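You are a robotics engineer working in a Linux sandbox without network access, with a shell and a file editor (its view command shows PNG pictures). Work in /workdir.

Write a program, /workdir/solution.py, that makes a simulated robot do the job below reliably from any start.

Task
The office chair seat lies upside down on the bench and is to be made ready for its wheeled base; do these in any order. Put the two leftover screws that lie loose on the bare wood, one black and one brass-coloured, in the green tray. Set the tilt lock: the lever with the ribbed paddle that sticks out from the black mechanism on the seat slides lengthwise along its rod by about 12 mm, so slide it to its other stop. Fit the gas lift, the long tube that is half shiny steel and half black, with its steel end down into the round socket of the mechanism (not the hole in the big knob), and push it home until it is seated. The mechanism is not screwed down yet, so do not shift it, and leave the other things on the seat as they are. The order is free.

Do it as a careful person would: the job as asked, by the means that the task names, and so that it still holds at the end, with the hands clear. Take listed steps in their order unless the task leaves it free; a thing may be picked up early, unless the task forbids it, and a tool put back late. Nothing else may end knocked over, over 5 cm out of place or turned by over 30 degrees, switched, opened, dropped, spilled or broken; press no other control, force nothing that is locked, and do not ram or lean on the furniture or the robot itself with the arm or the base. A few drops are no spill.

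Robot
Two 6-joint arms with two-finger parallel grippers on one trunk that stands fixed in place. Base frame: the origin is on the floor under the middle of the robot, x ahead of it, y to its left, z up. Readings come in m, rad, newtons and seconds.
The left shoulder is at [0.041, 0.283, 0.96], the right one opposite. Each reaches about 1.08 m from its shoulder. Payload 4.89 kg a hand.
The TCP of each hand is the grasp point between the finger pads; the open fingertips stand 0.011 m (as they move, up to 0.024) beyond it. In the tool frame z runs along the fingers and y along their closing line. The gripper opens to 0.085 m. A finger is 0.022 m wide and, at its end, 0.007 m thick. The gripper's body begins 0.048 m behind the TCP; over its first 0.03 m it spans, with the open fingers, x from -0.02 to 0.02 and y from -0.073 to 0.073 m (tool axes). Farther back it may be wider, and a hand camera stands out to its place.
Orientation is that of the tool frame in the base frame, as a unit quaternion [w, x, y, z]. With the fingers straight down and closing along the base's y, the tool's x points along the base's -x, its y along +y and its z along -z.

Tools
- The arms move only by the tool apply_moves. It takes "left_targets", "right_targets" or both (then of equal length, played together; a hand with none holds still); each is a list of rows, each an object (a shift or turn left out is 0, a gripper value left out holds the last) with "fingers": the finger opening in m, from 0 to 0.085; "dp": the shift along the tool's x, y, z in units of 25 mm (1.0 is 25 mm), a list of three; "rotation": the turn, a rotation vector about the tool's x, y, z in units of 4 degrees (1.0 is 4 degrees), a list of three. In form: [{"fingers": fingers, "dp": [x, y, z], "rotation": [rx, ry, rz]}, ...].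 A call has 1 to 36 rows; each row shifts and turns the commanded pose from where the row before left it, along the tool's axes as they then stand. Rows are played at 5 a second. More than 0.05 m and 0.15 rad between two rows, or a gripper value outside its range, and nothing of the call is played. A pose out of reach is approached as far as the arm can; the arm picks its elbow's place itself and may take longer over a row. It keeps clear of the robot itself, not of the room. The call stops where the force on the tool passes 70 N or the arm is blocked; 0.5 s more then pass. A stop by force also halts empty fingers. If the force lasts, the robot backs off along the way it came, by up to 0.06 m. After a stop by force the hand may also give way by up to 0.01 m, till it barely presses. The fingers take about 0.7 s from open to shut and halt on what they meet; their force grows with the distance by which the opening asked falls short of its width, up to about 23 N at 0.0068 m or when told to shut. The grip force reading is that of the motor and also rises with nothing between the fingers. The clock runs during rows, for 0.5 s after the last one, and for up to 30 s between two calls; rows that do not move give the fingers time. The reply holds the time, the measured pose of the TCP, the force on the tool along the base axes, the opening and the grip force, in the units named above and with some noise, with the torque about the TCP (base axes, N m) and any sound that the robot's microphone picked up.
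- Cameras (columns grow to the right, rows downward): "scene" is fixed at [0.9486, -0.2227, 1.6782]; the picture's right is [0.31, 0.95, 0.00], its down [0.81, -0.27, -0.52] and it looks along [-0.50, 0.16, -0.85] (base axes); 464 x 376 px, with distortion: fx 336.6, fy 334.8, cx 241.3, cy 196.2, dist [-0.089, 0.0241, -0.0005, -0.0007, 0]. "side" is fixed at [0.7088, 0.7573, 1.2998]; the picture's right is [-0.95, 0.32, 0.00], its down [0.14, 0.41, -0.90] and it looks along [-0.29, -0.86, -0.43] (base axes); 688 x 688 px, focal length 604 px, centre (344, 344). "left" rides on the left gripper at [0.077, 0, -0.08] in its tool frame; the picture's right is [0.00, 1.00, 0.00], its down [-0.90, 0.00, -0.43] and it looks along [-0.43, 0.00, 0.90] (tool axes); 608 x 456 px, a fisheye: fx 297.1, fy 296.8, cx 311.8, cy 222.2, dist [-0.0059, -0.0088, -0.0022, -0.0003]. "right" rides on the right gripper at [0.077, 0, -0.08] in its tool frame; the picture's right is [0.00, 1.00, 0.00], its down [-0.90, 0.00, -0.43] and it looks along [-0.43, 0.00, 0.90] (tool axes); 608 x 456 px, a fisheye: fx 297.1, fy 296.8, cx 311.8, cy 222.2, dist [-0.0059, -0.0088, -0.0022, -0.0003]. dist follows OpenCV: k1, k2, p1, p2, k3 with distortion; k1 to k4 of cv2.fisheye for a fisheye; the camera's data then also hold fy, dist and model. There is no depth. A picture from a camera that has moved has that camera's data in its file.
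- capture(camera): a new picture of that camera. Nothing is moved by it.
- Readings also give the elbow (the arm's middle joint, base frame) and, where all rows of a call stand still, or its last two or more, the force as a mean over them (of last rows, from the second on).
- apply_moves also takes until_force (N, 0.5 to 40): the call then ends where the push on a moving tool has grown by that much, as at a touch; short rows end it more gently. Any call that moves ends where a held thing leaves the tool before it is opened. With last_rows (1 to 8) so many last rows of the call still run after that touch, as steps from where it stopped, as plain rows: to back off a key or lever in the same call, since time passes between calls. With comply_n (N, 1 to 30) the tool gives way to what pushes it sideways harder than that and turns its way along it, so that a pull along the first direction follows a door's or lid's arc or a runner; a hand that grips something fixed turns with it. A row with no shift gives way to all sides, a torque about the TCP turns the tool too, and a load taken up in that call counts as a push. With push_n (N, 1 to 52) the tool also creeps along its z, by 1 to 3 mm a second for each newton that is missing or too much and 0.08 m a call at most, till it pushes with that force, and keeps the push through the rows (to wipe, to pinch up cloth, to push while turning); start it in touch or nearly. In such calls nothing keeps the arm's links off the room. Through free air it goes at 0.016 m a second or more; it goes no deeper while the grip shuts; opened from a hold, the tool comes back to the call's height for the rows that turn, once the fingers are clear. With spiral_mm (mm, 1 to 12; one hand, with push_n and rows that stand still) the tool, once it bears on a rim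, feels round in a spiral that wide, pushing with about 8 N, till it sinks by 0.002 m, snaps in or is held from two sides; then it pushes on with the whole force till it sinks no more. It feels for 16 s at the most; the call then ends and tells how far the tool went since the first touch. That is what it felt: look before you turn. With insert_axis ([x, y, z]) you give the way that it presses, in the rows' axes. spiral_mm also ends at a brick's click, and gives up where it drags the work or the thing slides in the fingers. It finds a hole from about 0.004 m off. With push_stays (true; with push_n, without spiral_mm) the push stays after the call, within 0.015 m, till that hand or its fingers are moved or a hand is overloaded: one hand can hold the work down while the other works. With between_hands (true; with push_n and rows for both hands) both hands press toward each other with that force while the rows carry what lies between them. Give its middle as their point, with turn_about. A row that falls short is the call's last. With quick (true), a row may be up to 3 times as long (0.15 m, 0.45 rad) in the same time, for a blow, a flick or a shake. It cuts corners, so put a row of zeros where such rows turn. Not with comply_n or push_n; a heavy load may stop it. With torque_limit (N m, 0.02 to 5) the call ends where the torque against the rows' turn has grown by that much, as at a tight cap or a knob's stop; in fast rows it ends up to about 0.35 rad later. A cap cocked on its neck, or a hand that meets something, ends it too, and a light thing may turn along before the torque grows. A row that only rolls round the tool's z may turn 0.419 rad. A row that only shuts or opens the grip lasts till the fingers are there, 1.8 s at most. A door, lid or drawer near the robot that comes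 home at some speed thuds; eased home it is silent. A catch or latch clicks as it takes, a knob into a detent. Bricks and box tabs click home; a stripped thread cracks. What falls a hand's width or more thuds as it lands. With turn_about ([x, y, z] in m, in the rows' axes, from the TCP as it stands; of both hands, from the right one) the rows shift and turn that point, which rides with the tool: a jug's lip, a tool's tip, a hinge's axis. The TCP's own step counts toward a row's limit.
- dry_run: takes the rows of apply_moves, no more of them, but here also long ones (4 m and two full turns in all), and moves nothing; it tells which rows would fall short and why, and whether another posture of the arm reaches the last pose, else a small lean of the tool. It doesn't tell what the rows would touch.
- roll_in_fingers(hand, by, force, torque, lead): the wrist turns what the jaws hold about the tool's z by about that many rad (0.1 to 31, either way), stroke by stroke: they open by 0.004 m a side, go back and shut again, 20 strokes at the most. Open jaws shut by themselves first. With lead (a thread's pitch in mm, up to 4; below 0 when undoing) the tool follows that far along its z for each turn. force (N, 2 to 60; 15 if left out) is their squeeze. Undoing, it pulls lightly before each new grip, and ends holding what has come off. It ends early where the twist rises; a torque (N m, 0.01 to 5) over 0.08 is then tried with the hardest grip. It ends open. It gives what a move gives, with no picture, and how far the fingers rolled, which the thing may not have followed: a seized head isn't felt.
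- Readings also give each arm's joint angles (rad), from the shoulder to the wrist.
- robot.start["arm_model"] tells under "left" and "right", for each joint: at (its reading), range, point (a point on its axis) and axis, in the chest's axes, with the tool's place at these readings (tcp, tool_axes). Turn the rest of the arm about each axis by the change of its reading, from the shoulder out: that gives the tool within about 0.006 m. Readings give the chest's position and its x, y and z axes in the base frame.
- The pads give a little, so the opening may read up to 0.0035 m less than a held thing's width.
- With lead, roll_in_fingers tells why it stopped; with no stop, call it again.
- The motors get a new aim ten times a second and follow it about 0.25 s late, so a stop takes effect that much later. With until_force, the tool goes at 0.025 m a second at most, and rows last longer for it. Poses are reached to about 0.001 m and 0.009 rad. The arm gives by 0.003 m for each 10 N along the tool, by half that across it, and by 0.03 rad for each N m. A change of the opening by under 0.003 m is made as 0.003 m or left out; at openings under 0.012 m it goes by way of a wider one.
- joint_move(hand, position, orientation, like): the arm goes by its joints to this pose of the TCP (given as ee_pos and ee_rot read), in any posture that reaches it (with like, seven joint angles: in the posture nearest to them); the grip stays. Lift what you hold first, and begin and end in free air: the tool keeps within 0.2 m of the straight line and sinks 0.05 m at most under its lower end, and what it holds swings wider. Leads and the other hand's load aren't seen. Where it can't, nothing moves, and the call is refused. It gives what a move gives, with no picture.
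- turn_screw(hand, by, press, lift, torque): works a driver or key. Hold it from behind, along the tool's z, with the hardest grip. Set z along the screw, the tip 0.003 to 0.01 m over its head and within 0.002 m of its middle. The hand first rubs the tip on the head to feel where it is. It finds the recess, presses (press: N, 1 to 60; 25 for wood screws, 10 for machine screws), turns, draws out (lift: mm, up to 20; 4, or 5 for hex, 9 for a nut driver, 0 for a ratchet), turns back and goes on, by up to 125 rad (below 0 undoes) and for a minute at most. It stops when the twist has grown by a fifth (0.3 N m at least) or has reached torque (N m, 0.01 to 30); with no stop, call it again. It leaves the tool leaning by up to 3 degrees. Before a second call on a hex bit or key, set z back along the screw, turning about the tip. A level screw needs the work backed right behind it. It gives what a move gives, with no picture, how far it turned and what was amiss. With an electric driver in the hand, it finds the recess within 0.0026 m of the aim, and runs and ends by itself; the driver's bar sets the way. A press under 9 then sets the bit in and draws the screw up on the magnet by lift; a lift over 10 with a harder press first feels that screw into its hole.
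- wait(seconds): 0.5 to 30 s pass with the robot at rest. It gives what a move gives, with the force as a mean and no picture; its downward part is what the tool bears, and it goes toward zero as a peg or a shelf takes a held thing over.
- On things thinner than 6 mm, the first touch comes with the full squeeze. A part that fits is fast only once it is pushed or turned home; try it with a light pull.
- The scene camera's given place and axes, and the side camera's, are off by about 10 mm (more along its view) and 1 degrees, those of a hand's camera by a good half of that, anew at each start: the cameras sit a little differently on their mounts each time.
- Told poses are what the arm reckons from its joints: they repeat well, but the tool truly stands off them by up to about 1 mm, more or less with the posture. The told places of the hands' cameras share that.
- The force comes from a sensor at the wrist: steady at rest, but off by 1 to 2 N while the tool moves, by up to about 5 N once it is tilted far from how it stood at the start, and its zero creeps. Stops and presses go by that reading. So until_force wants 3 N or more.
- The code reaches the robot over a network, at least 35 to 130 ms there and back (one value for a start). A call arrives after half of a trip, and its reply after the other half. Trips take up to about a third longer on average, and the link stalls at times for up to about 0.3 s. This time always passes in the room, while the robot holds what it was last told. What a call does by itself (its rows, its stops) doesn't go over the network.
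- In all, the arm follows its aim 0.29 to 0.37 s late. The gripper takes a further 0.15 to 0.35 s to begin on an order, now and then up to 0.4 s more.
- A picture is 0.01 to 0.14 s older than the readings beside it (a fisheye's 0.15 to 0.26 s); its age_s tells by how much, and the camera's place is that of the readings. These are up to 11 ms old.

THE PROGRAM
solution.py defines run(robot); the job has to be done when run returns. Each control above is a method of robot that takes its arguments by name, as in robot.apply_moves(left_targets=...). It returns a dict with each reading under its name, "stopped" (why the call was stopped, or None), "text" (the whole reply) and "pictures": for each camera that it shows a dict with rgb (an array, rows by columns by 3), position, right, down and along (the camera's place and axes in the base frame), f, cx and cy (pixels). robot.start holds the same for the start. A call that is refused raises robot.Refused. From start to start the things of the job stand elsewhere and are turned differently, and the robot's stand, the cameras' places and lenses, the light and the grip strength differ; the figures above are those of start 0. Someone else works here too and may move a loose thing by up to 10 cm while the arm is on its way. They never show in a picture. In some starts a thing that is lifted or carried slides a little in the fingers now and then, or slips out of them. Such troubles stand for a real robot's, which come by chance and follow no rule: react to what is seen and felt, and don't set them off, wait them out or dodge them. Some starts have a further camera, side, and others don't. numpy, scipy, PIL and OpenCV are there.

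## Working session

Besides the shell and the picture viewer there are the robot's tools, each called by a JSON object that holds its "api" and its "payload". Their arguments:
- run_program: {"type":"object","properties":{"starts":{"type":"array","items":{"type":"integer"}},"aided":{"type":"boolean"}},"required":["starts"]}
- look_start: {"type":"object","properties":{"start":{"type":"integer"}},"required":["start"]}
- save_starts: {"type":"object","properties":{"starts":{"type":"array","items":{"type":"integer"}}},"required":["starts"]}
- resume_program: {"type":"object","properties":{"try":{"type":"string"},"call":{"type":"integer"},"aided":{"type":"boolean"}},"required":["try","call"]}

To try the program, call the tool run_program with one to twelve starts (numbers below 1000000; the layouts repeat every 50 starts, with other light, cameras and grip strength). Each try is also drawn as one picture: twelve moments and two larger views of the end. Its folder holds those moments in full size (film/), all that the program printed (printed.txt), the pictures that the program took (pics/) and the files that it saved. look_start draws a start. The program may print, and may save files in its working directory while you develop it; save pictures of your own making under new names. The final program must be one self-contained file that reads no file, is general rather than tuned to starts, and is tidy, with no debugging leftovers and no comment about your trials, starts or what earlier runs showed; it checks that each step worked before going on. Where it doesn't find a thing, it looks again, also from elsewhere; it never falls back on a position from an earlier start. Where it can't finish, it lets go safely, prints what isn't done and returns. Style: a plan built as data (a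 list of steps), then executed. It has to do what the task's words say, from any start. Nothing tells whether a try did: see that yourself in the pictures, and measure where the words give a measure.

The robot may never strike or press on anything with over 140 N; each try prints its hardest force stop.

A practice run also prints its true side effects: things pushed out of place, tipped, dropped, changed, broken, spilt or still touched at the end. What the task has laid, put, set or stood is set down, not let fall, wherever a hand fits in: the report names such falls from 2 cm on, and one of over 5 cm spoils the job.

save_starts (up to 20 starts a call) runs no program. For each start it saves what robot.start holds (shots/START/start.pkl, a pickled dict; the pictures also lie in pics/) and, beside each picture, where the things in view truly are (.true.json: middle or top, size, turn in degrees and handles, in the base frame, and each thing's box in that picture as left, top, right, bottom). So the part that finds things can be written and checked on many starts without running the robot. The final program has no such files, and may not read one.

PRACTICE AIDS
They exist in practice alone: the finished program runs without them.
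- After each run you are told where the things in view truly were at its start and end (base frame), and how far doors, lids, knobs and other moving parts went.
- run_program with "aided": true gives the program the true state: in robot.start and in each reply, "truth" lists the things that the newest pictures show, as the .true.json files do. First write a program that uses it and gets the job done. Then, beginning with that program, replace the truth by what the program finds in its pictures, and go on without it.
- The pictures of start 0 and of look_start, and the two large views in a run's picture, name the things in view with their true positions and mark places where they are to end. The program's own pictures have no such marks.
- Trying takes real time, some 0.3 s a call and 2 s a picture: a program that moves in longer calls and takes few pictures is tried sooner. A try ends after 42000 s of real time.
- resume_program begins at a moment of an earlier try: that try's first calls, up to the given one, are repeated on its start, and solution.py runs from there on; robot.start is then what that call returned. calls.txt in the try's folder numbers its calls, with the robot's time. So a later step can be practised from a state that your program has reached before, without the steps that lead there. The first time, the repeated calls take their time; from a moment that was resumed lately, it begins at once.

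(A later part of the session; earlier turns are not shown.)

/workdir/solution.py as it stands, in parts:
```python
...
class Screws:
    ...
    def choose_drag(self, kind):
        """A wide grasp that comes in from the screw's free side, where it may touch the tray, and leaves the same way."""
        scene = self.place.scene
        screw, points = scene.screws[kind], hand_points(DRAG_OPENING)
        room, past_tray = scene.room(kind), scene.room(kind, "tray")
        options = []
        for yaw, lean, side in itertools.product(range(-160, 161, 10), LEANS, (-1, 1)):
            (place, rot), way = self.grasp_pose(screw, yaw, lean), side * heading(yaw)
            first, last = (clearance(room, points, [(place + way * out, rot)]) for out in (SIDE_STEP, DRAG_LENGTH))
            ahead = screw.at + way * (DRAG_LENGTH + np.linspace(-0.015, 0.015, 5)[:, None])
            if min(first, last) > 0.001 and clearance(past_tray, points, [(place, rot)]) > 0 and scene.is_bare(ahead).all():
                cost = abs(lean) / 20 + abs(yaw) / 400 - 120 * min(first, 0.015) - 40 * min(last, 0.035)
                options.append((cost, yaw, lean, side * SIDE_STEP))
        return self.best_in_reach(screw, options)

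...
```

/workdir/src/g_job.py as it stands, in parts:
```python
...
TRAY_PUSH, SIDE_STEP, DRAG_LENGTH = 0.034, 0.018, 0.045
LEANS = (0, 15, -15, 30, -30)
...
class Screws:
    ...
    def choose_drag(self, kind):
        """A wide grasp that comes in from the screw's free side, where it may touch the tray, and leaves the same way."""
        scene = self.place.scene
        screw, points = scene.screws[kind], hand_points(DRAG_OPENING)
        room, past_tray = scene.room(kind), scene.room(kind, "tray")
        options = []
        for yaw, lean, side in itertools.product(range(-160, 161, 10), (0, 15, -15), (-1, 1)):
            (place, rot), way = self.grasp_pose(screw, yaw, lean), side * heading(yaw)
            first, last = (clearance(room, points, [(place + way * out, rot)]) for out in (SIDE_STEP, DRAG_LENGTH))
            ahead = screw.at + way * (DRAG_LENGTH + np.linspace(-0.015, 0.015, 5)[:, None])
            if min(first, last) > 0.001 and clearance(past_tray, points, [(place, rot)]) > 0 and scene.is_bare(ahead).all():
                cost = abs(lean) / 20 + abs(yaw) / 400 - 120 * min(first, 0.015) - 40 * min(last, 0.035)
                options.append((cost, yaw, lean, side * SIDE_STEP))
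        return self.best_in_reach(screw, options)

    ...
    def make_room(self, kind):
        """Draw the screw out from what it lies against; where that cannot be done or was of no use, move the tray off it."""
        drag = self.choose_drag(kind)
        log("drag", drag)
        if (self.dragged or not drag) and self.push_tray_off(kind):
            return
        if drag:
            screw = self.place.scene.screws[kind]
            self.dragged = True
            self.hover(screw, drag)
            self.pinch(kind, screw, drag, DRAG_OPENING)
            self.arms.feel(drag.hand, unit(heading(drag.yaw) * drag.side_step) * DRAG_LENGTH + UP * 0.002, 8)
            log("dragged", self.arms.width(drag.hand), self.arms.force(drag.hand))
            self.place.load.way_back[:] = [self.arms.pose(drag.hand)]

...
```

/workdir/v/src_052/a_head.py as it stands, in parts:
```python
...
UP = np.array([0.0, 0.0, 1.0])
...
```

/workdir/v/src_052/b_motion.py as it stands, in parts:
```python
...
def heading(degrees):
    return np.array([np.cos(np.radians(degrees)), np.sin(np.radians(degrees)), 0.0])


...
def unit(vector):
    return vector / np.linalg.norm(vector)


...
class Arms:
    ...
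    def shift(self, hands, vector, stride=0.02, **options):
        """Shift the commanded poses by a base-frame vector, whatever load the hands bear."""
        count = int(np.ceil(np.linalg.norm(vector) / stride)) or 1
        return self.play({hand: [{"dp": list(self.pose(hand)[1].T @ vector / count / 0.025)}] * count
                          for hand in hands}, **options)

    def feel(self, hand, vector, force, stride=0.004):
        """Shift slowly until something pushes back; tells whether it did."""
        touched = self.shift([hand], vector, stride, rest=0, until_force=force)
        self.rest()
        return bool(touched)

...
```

```bash
cd /workdir && ls runs | tail -20 && cat runs/055_start10/log.txt | cut -c1-260 && cat src/b_motion.py
```

```text
052_start5839
052_start5940
052_start6011
052_start6135
053_start5940
054_start1
054_start10
054_start11
054_start14
054_start2
054_start28
054_start3
054_start4
054_start5
055_start10
055_start2
055_start22
055_start3
055_start6
055_start8
scene 0.7495 ([0.302 -0.258 0.7745] 123.4 0.7778) ([0.59 0.215 0.7745] 0.8 0.7488) ([0.8695 -0.104 0.8775] -4 0.9039) {black:([0.463 -0.0855 0.7545] 18 False 0.7824) brass:([0.3175 0.1365 0.7755] 0 True 0.6931)}
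close black (right 18 0 0) ([0.465 -0.0849 0.7545] 18 False 0.8853) [2 0.6 0]
stopped: stopped in row 7 (right hand): the force on the tool changed by as much as was asked; the commanded pose now lies on the row's line, as far along as the tool got 69.2 [0.4499 0.5204 1.08] [0.4634 -0.0853 0.7735] 0.0851 0.0296
touch [-0.6 -0.1 -1.2] [-0.16 0.09 0.29]
gripped 0.0056 [-0.4 0.1 -0.2003] [-0.18 0.26 -0.08]
== black
scene 0.7497 ([0.3015 -0.2595 0.7747] 124.2 0.7662) ([0.59 0.215 0.7747] 0.8 0.7347) ([0.8695 -0.104 0.8777] -3 0.8935) {black:([0.346 -0.2265 0.7547] 138 False 0.7433) brass:([0.319 0.1365 0.7757] 0 True 0.6754)}
drag (right 30 0 0.018)
stopped: stopped in row 12 (right hand): the force on the tool changed by as much as was asked; the commanded pose now lies on the row's line, as far along as the tool got 156.4 [0.4502 0.5204 1.08] [0.3616 -0.2178 0.7685] 0.0851 0.0608
touch [15.6 8.7 -6.44] [-0.05 0.35 0.23]
gripped 0.0384 [0.1 0 -0.5404] [0.19 0.48 -0.4]
stopped: stopped in row 5 (right hand): the force on the tool changed by as much as was asked; the commanded pose now lies on the row's line, as far along as the tool got 166.2 [0.4503 0.5205 1.08] [0.3541 -0.2222 0.7746] 0.0851 0.0384
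dragged 0.0384 [0.11 0.61 -0.15]
TROUBLE Trouble no hand fitted around the black screw
== black
scene 0.7503 ([0.299 -0.261 0.7753] 122.4 0.7499) ([0.5895 0.215 0.7753] 0.8 0.7507) ([0.868 -0.104 0.8783] -4 0.9006) {black:([0.354 -0.222 0.7553] 138 False 0.6981) brass:([0.318 0.1365 0.7763] 0 True 0.6516)}
drag (right -140 0 -0.018)
push tray None
stopped: stopped in row 13 (right hand): the force on the tool changed by as much as was asked; the commanded pose now lies on the row's line, as far along as the tool got 251.3 [0.45 0.5203 1.08] [0.3673 -0.2106 0.7687] 0.0851 0.06
touch [13.3 11.4 -6.793] [0.37 0.51 0.82]
gripped 0.0392 [-0.9 0 -0.6932] [0.74 0.77 0.46]
dragged 0.0392 [-0.39 0.15 -0.45]
TROUBLE Trouble no hand fitted around the black screw
== black
scene 0.7496 ([0.2975 -0.261 0.7746] 123.2 0.759) ([0.59 0.215 0.7746] 0.8 0.7441) ([0.8695 -0.104 0.8776] -5 0.903) {black:([0.389 -0.194 0.7546] 138 False 0.7332) brass:([0.3185 0.136 0.7756] 0 True 0.6893)}
close black (right -42 0 0) ([0.3889 -0.1934 0.7546] 138 False 0.8367) [-0.1 0.6 0]
stopped: stopped in row 8 (right hand): the force on the tool changed by as much as was asked; the commanded pose now lies on the row's line, as far along as the tool got 342.7 [0.4495 0.5202 1.08] [0.3895 -0.1935 0.7734] 0.0851 0.0301
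touch [0.55 0.3 -1.458] [0.22 0.81 0.38]
gripped 0.0056 [0.55 0.3 -0.4578] [0.31 0.64 -0.09]
release [0.287 -0.2438 0.7805] -45 -1 4
tray ([0.2995 -0.262 0.7746] 120 0.4305) [2 -1 0]
lowered [-0.0192 -0.7556 0.2629] 0.0056
in tray black ([0.298 -0.259 0.7746] 121.6 0.7478) ([0.2864 -0.244 0.7566] 138 False 0.8813)
# ---------------------------------------------------------------- motion

CAMERA_IN_TOOL = np.array([0.077, 0.0, -0.08])
CAMERA_LOOKS = np.array([-0.43, 0.0, 0.903])
WIDE_OPEN = 0.085


def other(hand):
    return HANDS[hand == "left"]


def turn(axis, degrees):
    return Rotation.from_rotvec(np.radians(degrees) * np.asarray(axis, float)).as_matrix()


def tool(yaw, lean=0.0):
    """Fingers down; the camera faces the bearing yaw, and a negative lean swings the fingers that way."""
    return turn(UP, yaw) @ turn([0, 1, 0], 180 + lean)


def yaw_of(rot):
    return np.degrees(np.arctan2(-rot[0, 1], rot[1, 1]))


def bearing(vector):
    return np.degrees(np.arctan2(vector[1], vector[0]))


def heading(degrees):
    return np.array([np.cos(np.radians(degrees)), np.sin(np.radians(degrees)), 0.0])


def wrap(degrees, period=360):
    return (degrees + period / 2) % period - period / 2


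def unit(vector):
    return vector / np.linalg.norm(vector)


def at_height(points, z):
    return points * np.array([1, 1, 0]) + UP * z


def facing(target, distance, yaw, lean):
    """The tool pose whose camera looks straight at target from that distance."""
    rot = tool(yaw, lean)
    return target - rot @ (CAMERA_LOOKS * distance + CAMERA_IN_TOOL), rot


def poses_along(path, stride, swing):
    """The path in short steps; the yaw never crosses 180 degrees, so the wrist does not wind up."""
    poses = [path[0]]
    for (p0, r0), (p1, r1) in zip(path, path[1:]):
        yaw0, yaw1 = yaw_of(r0), yaw_of(r1)
        base = turn(UP, -yaw0) @ r0
        tilt = Rotation.from_matrix(base.T @ turn(UP, -yaw1) @ r1).as_rotvec(degrees=True)
        angle = np.radians(abs(yaw1 - yaw0) + np.linalg.norm(tilt))
        count = int(np.ceil(max(np.linalg.norm(p1 - p0) / stride, angle / swing)))
        poses += [(p0 + share * (p1 - p0), turn(UP, yaw0 + share * (yaw1 - yaw0)) @ base @ turn(tilt, share))
                  for share in np.linspace(0, 1, count + 1)[1:]]
    return poses


def rows_along(path, stride, swing):
    poses = poses_along(path, stride, swing)
    return [{"dp": list(r0.T @ (p1 - p0) / 0.025), "rotation": list(Rotation.from_matrix(r0.T @ r1).as_rotvec(degrees=True) / 4)}
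            for (p0, r0), (p1, r1) in zip(poses, poses[1:])]


class Arms:
    """The two arms with their latest readings."""

    def __init__(self, robot):
        self.robot = robot
        self.reply = robot.start
        self.snapped = False

    def pose(self, hand):
        w, x, y, z = self.reply[hand + "_ee_rot"]
        return np.array(self.reply[hand + "_ee_pos"]), Rotation.from_quat([x, y, z, w]).as_matrix()

    def place(self, hand):
        return self.pose(hand)[0]

    def force(self, hand):
        return np.array(self.reply.get(hand + "_mean force", self.reply[hand + "_force"]))

    def width(self, hand):
        return self.reply[hand + "_grip_width"]

    def play(self, rows, rest=3, **options):
        """Play each hand's rows together and then stand still; tells why it was stopped, if it was."""
        count = max(map(len, rows.values())) + rest
        padded = {hand: own + [{}] * (count - len(own)) for hand, own in rows.items()}
        for part in np.array_split(np.arange(count), -(-count // 36)):
            targets = {hand + "_targets": own[part[0]:part[-1] + 1] for hand, own in padded.items()}
            self.reply = self.robot.apply_moves(**targets, **options)
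            self.snapped |= any(line.startswith("heard") and "snap" in line for line in self.reply["text"].splitlines())
            log(*[line for line in self.reply["text"].splitlines() if line.startswith("heard")], only=True)
            if self.reply["stopped"]:
                log("stopped:", self.reply["stopped"], self.reply["time"], self.place("left"), self.place("right"), self.width("left"), self.width("right"))
                break
        return self.reply["stopped"]

    def rest(self):
        self.play({"left": []})

    def can_follow(self, hand, path):
        rows = rows_along([self.pose(hand)] + list(path), 0.3, 0.6)
        try:
            return "every row is in reach" in self.robot.dry_run(**{hand + "_targets": rows})["text"]
        except self.robot.Refused:
            return False

    def travel(self, paths, stride=0.04, swing=0.14, opening=None, **options):
        """Take each hand through its poses, in free air; tells what kept them from arriving, if anything did."""
        rows = {hand: rows_along([self.pose(hand)] + list(path), stride, swing) for hand, path in paths.items()}
        if opening is not None:
            rows = {hand: [{**row, "fingers": opening} for row in own] for hand, own in rows.items()}
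        stopped = self.play(rows, **options)
        if stopped:
            self.rest()
            return stopped
        return "out of reach" if any(np.linalg.norm(self.place(hand) - path[-1][0]) > 0.015 for hand, path in paths.items()) else None

    def go(self, hand, *path, **options):
        hindrance = self.travel({hand: path}, **options)
        if hindrance:
            raise Trouble(f"the {hand} hand did not get to {np.round(path[-1][0], 3)} ({hindrance})")

    def shift(self, hands, vector, stride=0.02, **options):
        """Shift the commanded poses by a base-frame vector, whatever load the hands bear."""
        count = int(np.ceil(np.linalg.norm(vector) / stride)) or 1
        return self.play({hand: [{"dp": list(self.pose(hand)[1].T @ vector / count / 0.025)}] * count
                          for hand in hands}, **options)

    def feel(self, hand, vector, force, stride=0.004):
        """Shift slowly until something pushes back; tells whether it did."""
        touched = self.shift([hand], vector, stride, rest=0, until_force=force)
        self.rest()
        return bool(touched)

    def grip(self, hands, opening):
        self.play({hand: [{"fingers": opening}] for hand in hands}, rest=5)
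```

```bash
cd /workdir && python3 - <<'E'
p='src/g_job.py'
s=open(p).read()
old="""            self.arms.feel(drag.hand, unit(heading(drag.yaw) * drag.side_step) * DRAG_LENGTH + UP * 0.002, 8)
"""
new="""            self.arms.shift([drag.hand], UP * 0.002)
            self.arms.feel(drag.hand, unit(heading(drag.yaw) * drag.side_step) * DRAG_LENGTH, 8)
"""
assert old in s
open(p,'w').write(s.replace(old,new))
E
python3 dev/stage.py dev/st6.py
```

```text
1533 lines
```

{"api": "run_program", "payload": {"starts": [3,22,10,7,13,15]}}

```text
start 3: the program ran to its end; ended at 274 s after 130 calls; force stops 0; side effects: none; picture: runs/056_start3/film.png
truly, at the start (base frame, m): extra long blackened cross-head screw middle [0.515, -0.085, 0.754], turned -90.0 degrees; green parts tray middle [0.396, -0.143, 0.762], turned 91.0 degrees; brass-coloured cross-head screw middle [0.61, 0.169, 0.764], turned 20.0 degrees; tilt housing middle [0.882, -0.103, 0.856], turned to -0.0 degrees (shut 0.0, open 14.0); gas lift middle [0.585, 0.216, 0.775], turned 90.0 degrees; gas lift sleeve middle [0.729, 0.216, 0.775], turned to 0.0 degrees (shut 0.0, open 360.0); scrap of clear wrapping film middle [0.666, -0.275, 0.83], its own corners [[0.646, -0.238, 0.825], [0.636, -0.307, 0.825], [0.685, -0.309, 0.825], [0.694, -0.251, 0.825]], 87% lying open; sliding end of the gas lift middle [0.78, 0.216, 0.775], slid to 0.0005 (shut 0.0, open 0.085); black screwdriver middle [0.743, -0.22, 0.838], turned -147.0 degrees; cross-head screw middle [0.808, 0.09, 0.815], turned -90.0 degrees; cross-head screw middle [0.715, -0.315, 0.815], turned -90.0 degrees; tilt tension knob middle [0.84, -0.097, 0.911], turned to 360.0 degrees (shut 0.0, open 1080.0);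 long cross-head screw middle [0.756, -0.058, 0.829], turned -37.0 degrees; cross-head screw middle [0.859, 0.013, 0.829], turned 62.0 degrees; washer middle [0.769, -0.099, 0.826], turned -90.0 degrees; cross-head screw middle [0.754, -0.081, 0.829], turned -62.0 degrees
truly, at the end (base frame, m): extra long blackened cross-head screw middle [0.391, -0.122, 0.758], turned 161.0 degrees; green parts tray middle [0.391, -0.143, 0.762], turned 90.0 degrees; brass-coloured cross-head screw middle [0.61, 0.169, 0.764], turned 20.0 degrees; tilt housing middle [0.882, -0.103, 0.856], turned to -0.0 degrees (shut 0.0, open 14.0); scrap of clear wrapping film middle [0.666, -0.275, 0.83], its own corners [[0.646, -0.238, 0.825], [0.636, -0.307, 0.825], [0.685, -0.309, 0.825], [0.694, -0.251, 0.825]], 87% lying open; right bench drawer middle [0.485, 0.029, 0.623], slid to 0.0 (shut 0.0, open 0.33); black screwdriver middle [0.743, -0.22, 0.838], turned -147.0 degrees; cross-head screw middle [0.613, 0.55, 0.758], turned -82.0 degrees; cross-head screw middle [0.624, 0.524, 0.758], turned 174.0 degrees; cross-head screw middle [0.618, 0.574, 0.758], turned -126.0 degrees; cross-head screw middle [0.613, 0.592, 0.758], turned -114.0 degrees; red screw tray middle [0.63, 0.56, 0.762], turned -90.0 degrees; cross-head screw middle [0.642, 0.568, 0.758], turned 140.0 degrees; cross-head screw middle [0.651, 0.527, 0.758], turned -54.0 degrees; gas lift release pin middle [0.436, 0.216, 0.775], slid to -0.0 (shut 0.0, open 0.007); cross-head screw middle [0.754, -0.081, 0.829], turned -62.0 degrees
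truly, parts that move: tilt housing turns from 0 (shut) to 14 (open) degrees: -0 at the start, -0 to -0 on the way, -0 at the end; gas lift sleeve turns from 0 (shut) to 360 (open) degrees: 0 at the start, 0 to 0 on the way, 0 at the end; sliding end of the gas lift slides from 0 (shut) to 85 (open) mm: 0.5 at the start, 0.5 to 0.5 on the way, 0.5 at the end; tilt tension knob turns from 0 (shut) to 1080 (open) degrees: 360 at the start, 360 to 360 on the way, 360 at the end; height lever turns from 0 (shut) to 25 (open) degrees: -0 at the start, -0 to -0 on the way, -0 at the end; tilt lock slide of the height lever slides from 0 (shut) to 12 (open) mm: 0 at the start, 0 to 0 on the way, 0 at the end; front right plate thread slides from 0 (shut) to 0 (open) mm: -0 at the start, -0 to -0 on the way, -0 at the end; gas lift release pin slides from 0 (shut) to 7 (open) mm: -0 at the start, -0 to -0 on the way, -0 at the end
None
staged at tray, skew 0 black
black: no hand fitted around the black screw
True

start 22: the program ran to its end; ended at 378 s after 161 calls; force stops 0; side effects: none; picture: runs/056_start22/film.png
truly, at the start (base frame, m): extra long blackened cross-head screw middle [0.465, -0.035, 0.754], turned -90.0 degrees; green parts tray middle [0.326, -0.174, 0.762], turned 74.0 degrees; brass-coloured cross-head screw middle [0.389, 0.039, 0.764], turned -94.0 degrees; tilt housing middle [0.832, -0.053, 0.856], turned to -0.0 degrees (shut 0.0, open 14.0); left front armrest thread middle [0.625, 0.15, 0.79], slid to -0.0 (shut 0.0, open 0.0); cross-head screw middle [0.758, 0.14, 0.815], turned -90.0 degrees; gas lift sleeve middle [0.679, 0.266, 0.775], turned to 0.0 degrees (shut 0.0, open 360.0); gas lift middle [0.535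, 0.266, 0.775], turned 90.0 degrees; scrap of clear wrapping film middle [0.616, -0.225, 0.83], its own corners [[0.596, -0.188, 0.825], [0.586, -0.257, 0.825], [0.635, -0.259, 0.825], [0.644, -0.201, 0.825]], 87% lying open; sliding end of the gas lift middle [0.73, 0.266, 0.775], slid to 0.0005 (shut 0.0, open 0.085); long cross-head screw middle [0.706, -0.008, 0.829], turned -37.0 degrees; cross-head screw middle [0.665, -0.265, 0.815], turned -90.0 degrees; cross-head screw middle [0.809, 0.063, 0.829], turned 62.0 degrees; cross-head screw middle [0.704, -0.031, 0.829], turned -62.0 degrees; cross-head screw middle [0.804, 0.042, 0.829], turned 18.0 degrees; tilt tension knob middle [0.79, -0.047, 0.911], turned to 360.0 degrees (shut 0.0, open 1080.0)
truly, at the end (base frame, m): extra long blackened cross-head screw middle [0.544, -0.036, 0.754], turned -161.0 degrees; green parts tray middle [0.326, -0.174, 0.762], turned 74.0 degrees; brass-coloured cross-head screw middle [0.389, 0.039, 0.764], turned -94.0 degrees; tilt housing middle [0.832, -0.053, 0.856], turned to -0.0 degrees (shut 0.0, open 14.0); scrap of clear wrapping film middle [0.616, -0.225, 0.83], its own corners [[0.596, -0.188, 0.825], [0.586, -0.257, 0.825], [0.635, -0.259, 0.825], [0.644, -0.201, 0.825]], 87% lying open; black screwdriver middle [0.693, -0.17, 0.838], turned -147.0 degrees; cross-head screw middle [0.665, -0.265, 0.815], turned -90.0 degrees; cross-head screw middle [0.704, -0.031, 0.829], turned -62.0 degrees; cross-head screw middle [0.715, -0.037, 0.829], turned -78.0 degrees; washer middle [0.719, -0.049, 0.826], turned -90.0 degrees; long cross-head screw middle [0.706, -0.008, 0.829], turned -37.0 degrees; cross-head screw middle [0.574, 0.574, 0.758], turned 174.0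 degrees; cross-head screw middle [0.563, 0.6, 0.758], turned -82.0 degrees; cross-head screw middle [0.568, 0.624, 0.758], turned -126.0 degrees; red screw tray middle [0.58, 0.61, 0.762], turned -90.0 degrees; cross-head screw middle [0.601, 0.577, 0.758], turned -54.0 degrees
truly, parts that move: tilt housing turns from 0 (shut) to 14 (open) degrees: -0 at the start, -0 to -0 on the way, -0 at the end; left front armrest thread slides from 0 (shut) to 0 (open) mm: -0 at the start, -0 to -0 on the way, -0 at the end; gas lift sleeve turns from 0 (shut) to 360 (open) degrees: 0 at the start, 0 to 0 on the way, 0 at the end; sliding end of the gas lift slides from 0 (shut) to 85 (open) mm: 0.5 at the start, 0.5 to 0.5 on the way, 0.5 at the end; tilt tension knob turns from 0 (shut) to 1080 (open) degrees: 360 at the start, 360 to 360 on the way, 360 at the end; height lever turns from 0 (shut) to 25 (open) degrees: -0 at the start, -0 to -0 on the way, -0 at the end; gas lift release pin slides from 0 (shut) to 7 (open) mm: -0 at the start, -0 to -0 on the way, -0 at the end; right bench drawer slides from 0 (shut) to 330 (open) mm: 0 at the start, 0 to 0 on the way, 0 at the end
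None
staged at seat 0.07399999999999995
black: no hand fitted around the black screw
black: no hand fitted around the black screw
black: no hand fitted around the black screw
black: no hand fitted around the black screw
black: no hand fitted around the black screw
False

start 10: the program ran to its end; ended at 272 s after 130 calls; force stops 0; side effects: none; picture: runs/056_start10/film.png
truly, at the start (base frame, m): extra long blackened cross-head screw middle [0.465, -0.085, 0.754], turned -90.0 degrees; green parts tray middle [0.303, -0.258, 0.762], turned 124.0 degrees; brass-coloured cross-head screw middle [0.319, 0.137, 0.764], turned -111.0 degrees; tilt housing middle [0.832, -0.103, 0.856], turned to -0.0 degrees (shut 0.0, open 14.0); scrap of clear wrapping film middle [0.616, -0.275, 0.83], its own corners [[0.596, -0.238, 0.825], [0.586, -0.307, 0.825], [0.635, -0.309, 0.825], [0.644, -0.251, 0.825]], 87% lying open; cross-head screw middle [0.665, -0.315, 0.815], turned -90.0 degrees; black screwdriver middle [0.693, -0.22, 0.838], turned -147.0 degrees; cross-head screw middle [0.799, -0.324, 0.815], turned -90.0 degrees; height lever middle [0.874, -0.315, 0.87], turned to -0.0 degrees (shut 0.0, open 25.0); left front armrest thread middle [0.625, 0.1, 0.79], slid to -0.0 (shut 0.0, open 0.0); gas lift middle [0.535, 0.216, 0.775], turned 90.0 degrees; tilt tension knob middle [0.79, -0.097, 0.911], turned to 360.0 degrees (shut 0.0, open 1080.0); cross-head screw middle [0.758, 0.09, 0.815], turned -90.0 degrees; washer middle [0.719, -0.099, 0.826], turned -90.0 degrees; gas lift sleeve middle [0.679, 0.216, 0.775], turned to 0.0 degrees (shut 0.0, open 360.0); cross-head screw middle [0.715, -0.087, 0.829], turned -78.0 degrees
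truly, at the end (base frame, m): extra long blackened cross-head screw middle [0.288, -0.244, 0.758], turned -153.0 degrees; green parts tray middle [0.299, -0.26, 0.762], turned 122.0 degrees; brass-coloured cross-head screw middle [0.319, 0.137, 0.764], turned -111.0 degrees; tilt housing middle [0.832, -0.103, 0.856], turned to -0.0 degrees (shut 0.0, open 14.0); scrap of clear wrapping film middle [0.616, -0.275, 0.83], its own corners [[0.596, -0.238, 0.825], [0.586, -0.307, 0.825], [0.635, -0.309, 0.825], [0.644, -0.251, 0.825]], 87% lying open; cross-head screw middle [0.563, 0.55, 0.758], turned -82.0 degrees; cross-head screw middle [0.574, 0.524, 0.758], turned 174.0 degrees; cross-head screw middle [0.568, 0.574, 0.758], turned -126.0 degrees; cross-head screw middle [0.563, 0.592, 0.758], turned -114.0 degrees; red screw tray middle [0.58, 0.56, 0.762], turned -90.0 degrees; cross-head screw middle [0.592, 0.568, 0.758], turned 140.0 degrees; cross-head screw middle [0.601, 0.527, 0.758], turned -54.0 degrees; washer middle [0.568, 0.679, 0.755], turned -90.0 degrees; washer middle [0.592, 0.678, 0.755], turned -90.0 degrees; washer middle [0.563, 0.706, 0.755], turned -90.0 degrees; screw-in key middle [0.69, 0.632, 0.791], slid to -0.0 (shut 0.0, open 0.003)
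truly, parts that move: tilt housing turns from 0 (shut) to 14 (open) degrees: -0 at the start, -0 to -0 on the way, -0 at the end; height lever turns from 0 (shut) to 25 (open) degrees: -0 at the start, -0 to -0 on the way, -0 at the end; left front armrest thread slides from 0 (shut) to 0 (open) mm: -0 at the start, -0 to -0 on the way, -0 at the end; tilt tension knob turns from 0 (shut) to 1080 (open) degrees: 360 at the start, 360 to 360 on the way, 360 at the end; gas lift sleeve turns from 0 (shut) to 360 (open) degrees: 0 at the start, 0 to 0 on the way, 0 at the end; front right plate thread slides from 0 (shut) to 0 (open) mm: -0 at the start, -0 to -0 on the way, -0 at the end; gas lift release pin slides from 0 (shut) to 7 (open) mm: -0 at the start, -0 to -0 on the way, -0 at the end; right bench drawer slides from 0 (shut) to 330 (open) mm: 0 at the start, 0 to 0 on the way, 0 at the end
None
staged at tray, skew 15 black
black: no hand fitted around the black screw
True

start 7: the program ran to its end; ended at 281 s after 130 calls; force stops 0; side effects: none; picture: runs/056_start7/film.png
truly, at the start (base frame, m): extra long blackened cross-head screw middle [0.415, -0.035, 0.754], turned -90.0 degrees; green parts tray middle [0.319, -0.203, 0.762], turned -74.0 degrees; brass-coloured cross-head screw middle [0.382, 0.048, 0.764], turned -109.0 degrees; tilt housing middle [0.782, -0.053, 0.856], turned to -0.0 degrees (shut 0.0, open 14.0); scrap of clear wrapping film middle [0.566, -0.225, 0.83], its own corners [[0.546, -0.188, 0.825], [0.536, -0.256, 0.825], [0.585, -0.259, 0.825], [0.594, -0.2, 0.825]], 87% lying open; cross-head screw middle [0.615, -0.265, 0.815], turned -90.0 degrees; cross-head screw middle [0.708,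 0.14, 0.815], turned -90.0 degrees; long cross-head screw middle [0.656, -0.008, 0.829], turned -37.0 degrees; tilt tension knob middle [0.74, -0.046, 0.911], turned to 360.0 degrees (shut 0.0, open 1080.0); cross-head screw middle [0.654, -0.031, 0.829], turned -62.0 degrees; gas lift middle [0.485, 0.266, 0.775], turned 90.0 degrees; cross-head screw middle [0.665, -0.037, 0.829], turned -77.0 degrees; gas lift sleeve middle [0.629, 0.266, 0.775], turned to 0.0 degrees (shut 0.0, open 360.0); black screwdriver middle [0.643, -0.17, 0.838], turned -147.0 degrees; cross-head screw middle [0.759, 0.063, 0.829], turned 62.0 degrees; cross-head screw middle [0.754, 0.042, 0.829], turned 18.0 degrees
truly, at the end (base frame, m): extra long blackened cross-head screw middle [0.314, -0.183, 0.759], turned 14.0 degrees; green parts tray middle [0.319, -0.203, 0.762], turned -74.0 degrees; brass-coloured cross-head screw middle [0.382, 0.048, 0.764], turned -109.0 degrees; tilt housing middle [0.782, -0.053, 0.856], turned to -0.0 degrees (shut 0.0, open 14.0); scrap of clear wrapping film middle [0.566, -0.225, 0.83], its own corners [[0.546, -0.188, 0.825], [0.536, -0.256, 0.825], [0.585, -0.259, 0.825], [0.594, -0.2, 0.825]], 87% lying open; black screwdriver middle [0.643, -0.17, 0.838], turned -147.0 degrees; cross-head screw middle [0.615, -0.265, 0.815], turned -90.0 degrees; cross-head screw middle [0.523, 0.575, 0.758], turned 174.0 degrees; cross-head screw middle [0.513, 0.6, 0.758], turned -82.0 degrees; cross-head screw middle [0.551, 0.577, 0.758], turned -54.0 degrees; cross-head screw middle [0.518, 0.624, 0.758], turned -126.0 degrees; red screw tray middle [0.53, 0.61, 0.762], turned -90.0 degrees; cross-head screw middle [0.542, 0.619, 0.758], turned 140.0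 degrees; cross-head screw middle [0.513, 0.642, 0.758], turned -114.0 degrees; driver bit middle [0.64, 0.613, 0.77], turned to 0.0 degrees (shut 0.0, open 360.0); screw-in key middle [0.64, 0.682, 0.791], slid to -0.0 (shut 0.0, open 0.003)
truly, parts that move: tilt housing turns from 0 (shut) to 14 (open) degrees: -0 at the start, -0 to -0 on the way, -0 at the end; tilt tension knob turns from 0 (shut) to 1080 (open) degrees: 360 at the start, 360 to 360 on the way, 360 at the end; gas lift sleeve turns from 0 (shut) to 360 (open) degrees: 0 at the start, 0 to 0 on the way, 0 at the end; height lever turns from 0 (shut) to 25 (open) degrees: -0 at the start, -0 to -0 on the way, -0 at the end; left front armrest thread slides from 0 (shut) to 0 (open) mm: -0 at the start, -0 to -0 on the way, -0 at the end; right rear armrest thread slides from 0 (shut) to 0 (open) mm: -0 at the start, -0 to -0 on the way, -0 at the end; gas lift release pin slides from 0 (shut) to 7 (open) mm: -0 at the start, -0 to -0 on the way, -0 at the end; front right plate thread slides from 0 (shut) to 0 (open) mm: -0 at the start, -0 to -0 on the way, -0 at the end
None
staged at tray, skew 0 black
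black: no hand fitted around the black screw
True

start 13: the program ran to its end; ended at 352 s after 166 calls; force stops 0; side effects: none; picture: runs/056_start13/film.png
truly, at the start (base frame, m): extra long blackened cross-head screw middle [0.415, -0.035, 0.754], turned -90.0 degrees; green parts tray middle [0.265, -0.199, 0.762], turned 6.0 degrees; brass-coloured cross-head screw middle [0.222, 0.094, 0.764], turned 0.0 degrees; tilt housing middle [0.782, -0.053, 0.856], turned to -0.0 degrees (shut 0.0, open 14.0); long cross-head screw middle [0.656, -0.008, 0.829], turned -37.0 degrees; cross-head screw middle [0.708, 0.14, 0.815], turned -90.0 degrees; cross-head screw middle [0.654, -0.031, 0.829], turned -62.0 degrees; tilt tension knob middle [0.74, -0.047, 0.911], turned to 360.0 degrees (shut 0.0, open 1080.0); scrap of clear wrapping film middle [0.566, -0.225, 0.83], its own corners [[0.546, -0.188, 0.825], [0.536, -0.257, 0.825], [0.585, -0.259, 0.825], [0.594, -0.201, 0.825]], 87% lying open; cross-head screw middle [0.665, -0.037, 0.829], turned -78.0 degrees; cross-head screw middle [0.615, -0.265, 0.815], turned -90.0 degrees; washer middle [0.669, -0.049, 0.826], turned -90.0 degrees; cross-head screw middle [0.759, 0.063, 0.829], turned 62.0 degrees; gas lift middle [0.485, 0.266, 0.775], turned 90.0 degrees; cross-head screw middle [0.754, 0.042, 0.829], turned 18.0 degrees; gas lift sleeve middle [0.629, 0.266, 0.775], turned to 0.0 degrees (shut 0.0, open 360.0)
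truly, at the end (base frame, m): extra long blackened cross-head screw middle [0.284, -0.197, 0.758], turned 117.0 degrees; green parts tray middle [0.265, -0.199, 0.762], turned 6.0 degrees; brass-coloured cross-head screw middle [0.222, 0.094, 0.764], turned 0.0 degrees; tilt housing middle [0.782, -0.053, 0.856], turned to -0.0 degrees (shut 0.0, open 14.0); scrap of clear wrapping film middle [0.566, -0.225, 0.83], its own corners [[0.546, -0.188, 0.825], [0.536, -0.257, 0.825], [0.585, -0.259, 0.825], [0.594, -0.201, 0.825]], 87% lying open; cross-head screw middle [0.524, 0.574, 0.758], turned 174.0 degrees; cross-head screw middle [0.513, 0.6, 0.758], turned -82.0 degrees; cross-head screw middle [0.551, 0.577, 0.758], turned -54.0 degrees; cross-head screw middle [0.518, 0.624, 0.758], turned -126.0 degrees; red screw tray middle [0.53, 0.61, 0.762], turned -90.0 degrees; cross-head screw middle [0.542, 0.618, 0.758], turned 140.0 degrees; cross-head screw middle [0.513, 0.642, 0.758], turned -114.0 degrees; cross-head screw middle [0.615, -0.265, 0.815], turned -90.0 degrees; black screwdriver middle [0.643, -0.17, 0.838], turned -147.0 degrees; driver bit middle [0.64, 0.612, 0.77], turned to 0.0 degrees (shut 0.0, open 360.0); screw-in key middle [0.64, 0.682, 0.791], slid to -0.0 (shut 0.0, open 0.003)
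truly, parts that move: tilt housing turns from 0 (shut) to 14 (open) degrees: -0 at the start, -0 to -0 on the way, -0 at the end; tilt tension knob turns from 0 (shut) to 1080 (open) degrees: 360 at the start, 360 to 360 on the way, 360 at the end; gas lift sleeve turns from 0 (shut) to 360 (open) degrees: 0 at the start, 0 to 0 on the way, 0 at the end; sliding end of the gas lift slides from 0 (shut) to 85 (open) mm: 0.5 at the start, 0.5 to 0.5 on the way, 0.5 at the end; left front armrest thread slides from 0 (shut) to 0 (open) mm: -0 at the start, -0 to -0 on the way, -0 at the end; height lever turns from 0 (shut) to 25 (open) degrees: -0 at the start, -0 to -0 on the way, -0 at the end; right rear armrest thread slides from 0 (shut) to 0 (open) mm: -0 at the start, -0 to -0 on the way, -0 at the end; rear right plate thread slides from 0 (shut) to 0 (open) mm: -0 at the start, -0 to -0 on the way, -0 at the end
None
staged at seat 0.05799999999999994
black: no hand fitted around the black screw
black: the black screw slipped out of the fingers
True

start 15: the program ran to its end; ended at 278 s after 130 calls; force stops 0; side effects: none; picture: runs/056_start15/film.png
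truly, at the start (base frame, m): extra long blackened cross-head screw middle [0.515, -0.035, 0.754], turned -90.0 degrees; green parts tray middle [0.383, -0.037, 0.762], turned -149.0 degrees; brass-coloured cross-head screw middle [0.506, 0.157, 0.764], turned -7.0 degrees; tilt housing middle [0.882, -0.053, 0.856], turned to -0.0 degrees (shut 0.0, open 14.0); scrap of clear wrapping film middle [0.666, -0.225, 0.83], its own corners [[0.646, -0.188, 0.825], [0.636, -0.256, 0.825], [0.685, -0.259, 0.825], [0.694, -0.2, 0.825]], 87% lying open; cross-head screw middle [0.715, -0.265, 0.815], turned -90.0 degrees; black screwdriver middle [0.743, -0.17, 0.838], turned -147.0 degrees; gas lift middle [0.585, 0.266, 0.775], turned 90.0 degrees; gas lift release pin middle [0.436, 0.266, 0.775], slid to -0.0 (shut 0.0, open 0.007); cross-head screw middle [0.849, -0.274, 0.815], turned -90.0 degrees; gas lift sleeve middle [0.729, 0.266, 0.775], turned to 0.0 degrees (shut 0.0, open 360.0); long cross-head screw middle [0.756, -0.008, 0.829], turned -37.0 degrees; cross-head screw middle [0.808, 0.14, 0.815], turned -90.0 degrees; washer middle [0.769, -0.049, 0.826], turned -90.0 degrees; cross-head screw middle [0.754, -0.031, 0.829], turned -62.0 degrees; cross-head screw middle [0.765, -0.037, 0.829], turned -77.0 degrees
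truly, at the end (base frame, m): extra long blackened cross-head screw middle [0.396, -0.031, 0.758], turned 138.0 degrees; green parts tray middle [0.377, -0.042, 0.762], turned -149.0 degrees; brass-coloured cross-head screw middle [0.506, 0.157, 0.764], turned -7.0 degrees; tilt housing middle [0.882, -0.053, 0.856], turned to -0.0 degrees (shut 0.0, open 14.0); right bench drawer middle [0.485, 0.079, 0.623], slid to 0.0 (shut 0.0, open 0.33); scrap of clear wrapping film middle [0.666, -0.225, 0.83], its own corners [[0.646, -0.188, 0.825], [0.636, -0.256, 0.825], [0.685, -0.259, 0.825], [0.694, -0.2, 0.825]], 87% lying open; black screwdriver middle [0.743, -0.17, 0.838], turned -147.0 degrees; cross-head screw middle [0.623, 0.575, 0.758], turned 174.0 degrees; cross-head screw middle [0.613, 0.6, 0.758], turned -82.0 degrees; cross-head screw middle [0.618, 0.624, 0.758], turned -126.0 degrees; red screw tray middle [0.63, 0.61, 0.762], turned -90.0 degrees; cross-head screw middle [0.613, 0.642, 0.758], turned -114.0 degrees; cross-head screw middle [0.651, 0.577, 0.758], turned -54.0 degrees; cross-head screw middle [0.642, 0.619, 0.758], turned 140.0 degrees; cross-head screw middle [0.754, -0.031, 0.829], turned -62.0 degrees; long cross-head screw middle [0.756, -0.008, 0.829], turned -37.0 degrees
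truly, parts that move: tilt housing turns from 0 (shut) to 14 (open) degrees: -0 at the start, -0 to -0 on the way, -0 at the end; gas lift release pin slides from 0 (shut) to 7 (open) mm: -0 at the start, -0 to -0 on the way, -0 at the end; gas lift sleeve turns from 0 (shut) to 360 (open) degrees: 0 at the start, 0 to 0 on the way, 0 at the end; tilt tension knob turns from 0 (shut) to 1080 (open) degrees: 360 at the start, 360 to 360 on the way, 360 at the end; sliding end of the gas lift slides from 0 (shut) to 85 (open) mm: 0.5 at the start, 0.5 to 0.5 on the way, 0.5 at the end; height lever turns from 0 (shut) to 25 (open) degrees: -0 at the start, -0 to -0 on the way, -0 at the end; left front armrest thread slides from 0 (shut) to 0 (open) mm: -0 at the start, -0 to -0 on the way, -0 at the end; right bench drawer slides from 0 (shut) to 330 (open) mm: 0 at the start, 0 to 0 on the way, 0 at the end
None
staged at tray, skew 30 black
black: no hand fitted around the black screw
True
```

```bash
cd /workdir && cut -c1-240 runs/056_start22/log.txt; echo; cut -c1-240 runs/056_start13/log.txt
```

```text
scene 0.7498 ([0.327 -0.1745 0.7748] 74.2 0.9054) ([0.5905 0.2645 0.7748] 0.8 0.7702) ([0.8695 -0.0545 0.8778] -5 0.9176) {black:([0.4655 -0.0345 0.7548] 18 False 0.7169) brass:([0.3875 0.0375 0.7758] 0 True 0.704)}
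stopped: stopped in row 13 (right hand): the force on the tool changed by as much as was asked; the commanded pose now lies on the row's line, as far along as the tool got 71 [0.4499 0.5489 1.029] [0.4649 -0.035 0.7687] 0.0853 0.0605
touch [-0.5 -0.4 -6.357] [-0.2 0.72 1.18]
gripped 0.0391 [-0.4 -0.1 -1.257] [0.2 0.19 0.75]
== black
scene 0.7499 ([0.327 -0.1745 0.7749] 74.2 0.9019) ([0.59 0.2645 0.7749] 0.8 0.7922) ([0.8695 -0.0545 0.8779] -4 0.9095) {black:([0.5435 -0.036 0.7549] 90 False 0.6031) brass:([0.3875 0.0375 0.7759] 0 True 0.6863)}
drag None
push tray None
TROUBLE Trouble no hand fitted around the black screw
== black
scene 0.7506 ([0.327 -0.1745 0.7756] 74.2 0.9042) ([0.59 0.2645 0.7756] 0.8 0.7878) ([0.8695 -0.0545 0.8786] -5 0.9084) {black:([0.5435 -0.0365 0.7556] 90 False 0.5845) brass:([0.3875 0.0385 0.7766] 0 True 0.6982)}
drag None
push tray None
TROUBLE Trouble no hand fitted around the black screw
== black
scene 0.7496 ([0.327 -0.1745 0.7746] 74.2 0.9045) ([0.5905 0.2645 0.7746] 0.8 0.778) ([0.8695 -0.0545 0.8776] -5 0.9212) {black:([0.5435 -0.0365 0.7546] 90 False 0.5967) brass:([0.3875 0.0385 0.7756] 0 True 0.7207)}
drag None
push tray None
TROUBLE Trouble no hand fitted around the black screw
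== black
scene 0.7503 ([0.327 -0.1745 0.7753] 74.2 0.9036) ([0.59 0.2645 0.7753] 0.8 0.7929) ([0.8695 -0.0545 0.8783] -4 0.8984) {black:([0.5435 -0.036 0.7553] 90 False 0.612) brass:([0.3875 0.0375 0.7763] 0 True 0.7112)}
drag None
push tray None
TROUBLE Trouble no hand fitted around the black screw
== black
scene 0.7498 ([0.327 -0.1745 0.7748] 74.2 0.9055) ([0.59 0.2645 0.7748] 0.8 0.788) ([0.868 -0.0545 0.8778] -5 0.913) {black:([0.5435 -0.0365 0.7548] 90 False 0.5846) brass:([0.3875 0.0385 0.7758] 0 True 0.7059)}
drag None
push tray None
TROUBLE Trouble no hand fitted around the black screw

scene 0.7495 ([0.263 -0.1995 0.7745] 6.6 0.7954) ([0.539 0.2645 0.7745] 0.8 0.7606) ([0.8185 -0.0545 0.8775] -4 0.9168) {black:([0.4145 -0.035 0.7545] 18 False 0.7949) brass:([0.221 0.094 0.7755] 0 True 0.6589)}
stopped: stopped in row 13 (right hand): the force on the tool changed by as much as was asked; the commanded pose now lies on the row's line, as far along as the tool got 68.2 [0.4505 0.5501 1.031] [0.415 -0.0348 0.7686] 0.0852 0.0603
touch [0.4 0.2 -6.063] [0.45 -0.16 0.46]
gripped 0.0393 [0.4 0.2 -0.7628] [-0.09 -0.05 0.19]
== black
scene 0.7489 ([0.263 -0.1995 0.7739] 6.6 0.7898) ([0.539 0.2645 0.7739] 0.8 0.7641) ([0.8185 -0.053 0.8769] -4 0.9335) {black:([0.478 -0.0375 0.7539] 66 False 0.7803) brass:([0.2215 0.093 0.7749] 0 True 0.6354)}
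drag (right 0 -15 -0.018)
stopped: stopped in row 13 (right hand): the force on the tool changed by as much as was asked; the commanded pose now lies on the row's line, as far along as the tool got 155.2 [0.4491 0.52 1.079] [0.4598 -0.0358 0.7707] 0.0852 0.06
touch [-18.66 1.7 -5.495] [-0.94 0.14 1.59]
gripped 0.0057 [-0.4581 1.9 3.705] [-0.58 -0.24 5.68]
stopped: stopped in row 12 (right hand): the force on the tool changed by as much as was asked; the commanded pose now lies on the row's line, as far along as the tool got 168.2 [0.449 0.52 1.079] [0.4383 -0.0357 0.7817] 0.0852 0
dragged 0 [-2.78 -0.24 7.24]
TROUBLE Trouble no hand fitted around the black screw
== black
scene 0.7496 ([0.2645 -0.1995 0.7746] 6.6 0.8089) ([0.539 0.2645 0.7746] 0.8 0.7597) ([0.8185 -0.0545 0.8776] -5 0.9382) {black:([0.441 -0.023 0.7546] 12 False 0.7953) brass:([0.2205 0.094 0.7756] 0 True 0.6255)}
close black (right 12 0 0) ([0.4416 -0.0238 0.7546] 12 False 0.8902) [0.6 -0.8 0]
stopped: stopped in row 7 (right hand): the force on the tool changed by as much as was asked; the commanded pose now lies on the row's line, as far along as the tool got 245.8 [0.4491 0.5201 1.08] [0.4414 -0.0238 0.7734] 0.0852 0.0297
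touch [0.1 -0.4 -1.447] [-0.49 0.32 0.61]
gripped 0.0057 [0.1 0 -0.547] [-0.3 0.14 0.04]
stopped: stopped in row 8 (right hand): the held thing left the tool; the commanded pose is now the measured one 253.7 [0.4493 0.5202 1.08] [0.3649 -0.1077 0.8115] 0.0852 0
TROUBLE Trouble the black screw slipped out of the fingers
== black
scene 0.7494 ([0.263 -0.1995 0.7744] 6.6 0.7986) ([0.539 0.2645 0.7744] 0.8 0.7549) ([0.8185 -0.0545 0.8774] -4 0.9094) {black:([0.3965 -0.0575 0.7544] 24 False 0.7764) brass:([0.221 0.094 0.7754] 0 True 0.6647)}
close black (right 24 0 0) ([0.3978 -0.0576 0.7544] 24 False 0.8863) [1.3 -0.1 0]
stopped: stopped in row 7 (right hand): the force on the tool changed by as much as was asked; the commanded pose now lies on the row's line, as far along as the tool got 328.1 [0.4491 0.52 1.08] [0.3975 -0.0571 0.7733] 0.0852 0.03
touch [0.35 0.45 -1.303] [-0.49 0.48 -0.06]
gripped 0.0057 [0.45 0.15 -0.3028] [-0.21 0.06 -0.24]
release [0.2833 -0.1968 0.7804] 45 -1 4
tray ([0.2645 -0.2005 0.7744] 5.8 0.623) [1.5 -1 0]
lowered [0.1694 -0.825 0.6809] 0.0057
in tray black ([0.2645 -0.199 0.7744] 6.6 0.8939) ([0.2837 -0.1966 0.7564] 48 False 0.8676)
```

View /workdir/runs/056_start22/film.png

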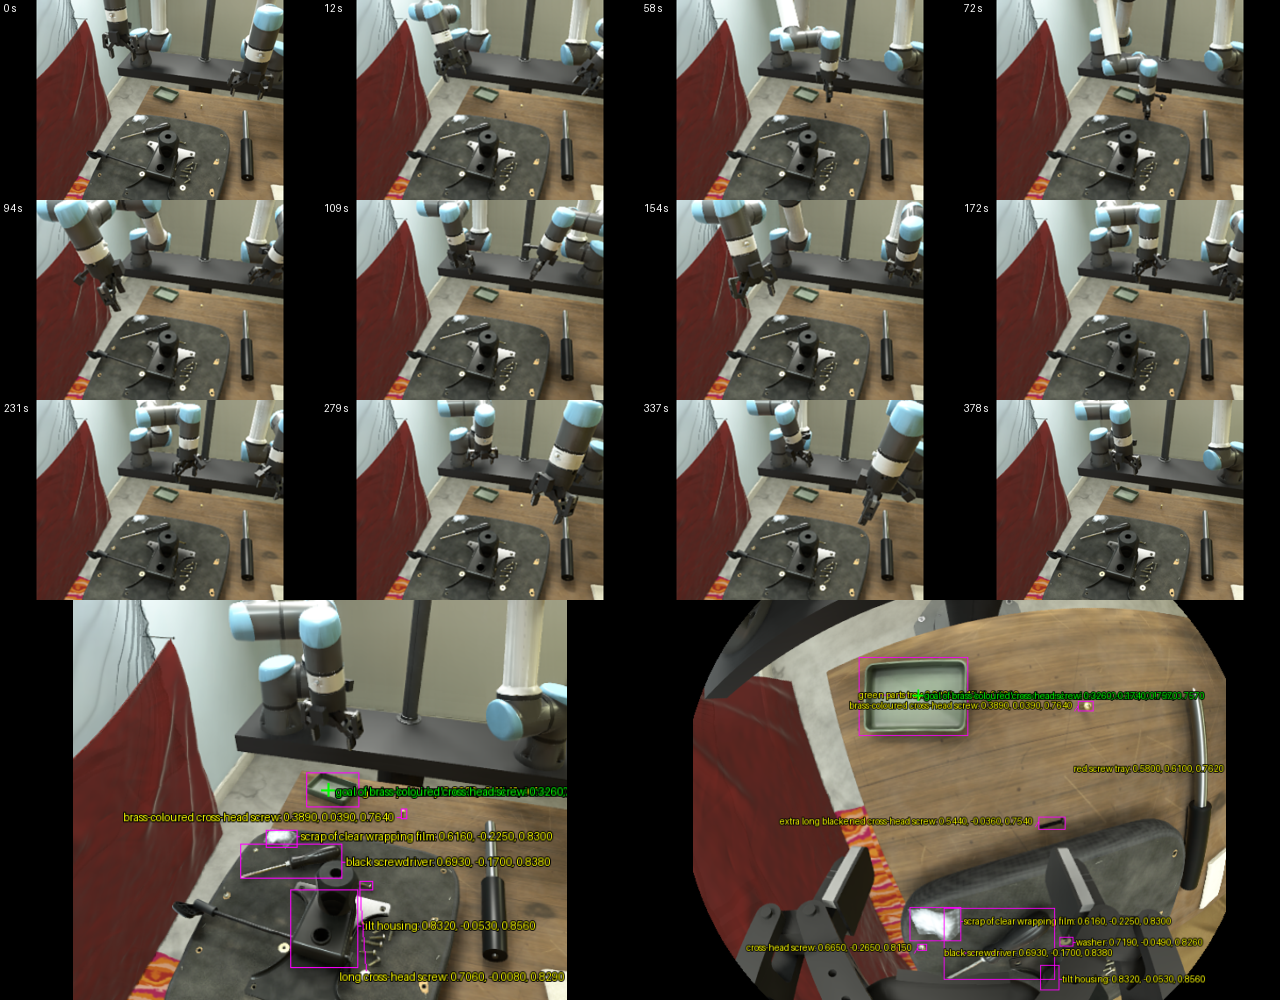

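```bash
cd /workdir && cp -r src v/src_056 && python3 - <<'E'
p='src/g_job.py'
s=open(p).read()
old="itertools.product(range(-160, 161, 10), (0, 15, -15), (-1, 1))"
new="itertools.product(range(-160, 161, 10), LEANS, (-1, 1))"
assert old in s
s=s.replace(old,new)
old="cost = abs(lean) / 20 + abs(yaw) / 400"
new="cost = (lean / 17) ** 2 + abs(yaw) / 400"
assert old in s
s=s.replace(old,new)
open(p,'w').write(s)
E
python3 dev/stage.py dev/st6.py
```

```text
1533 lines
```

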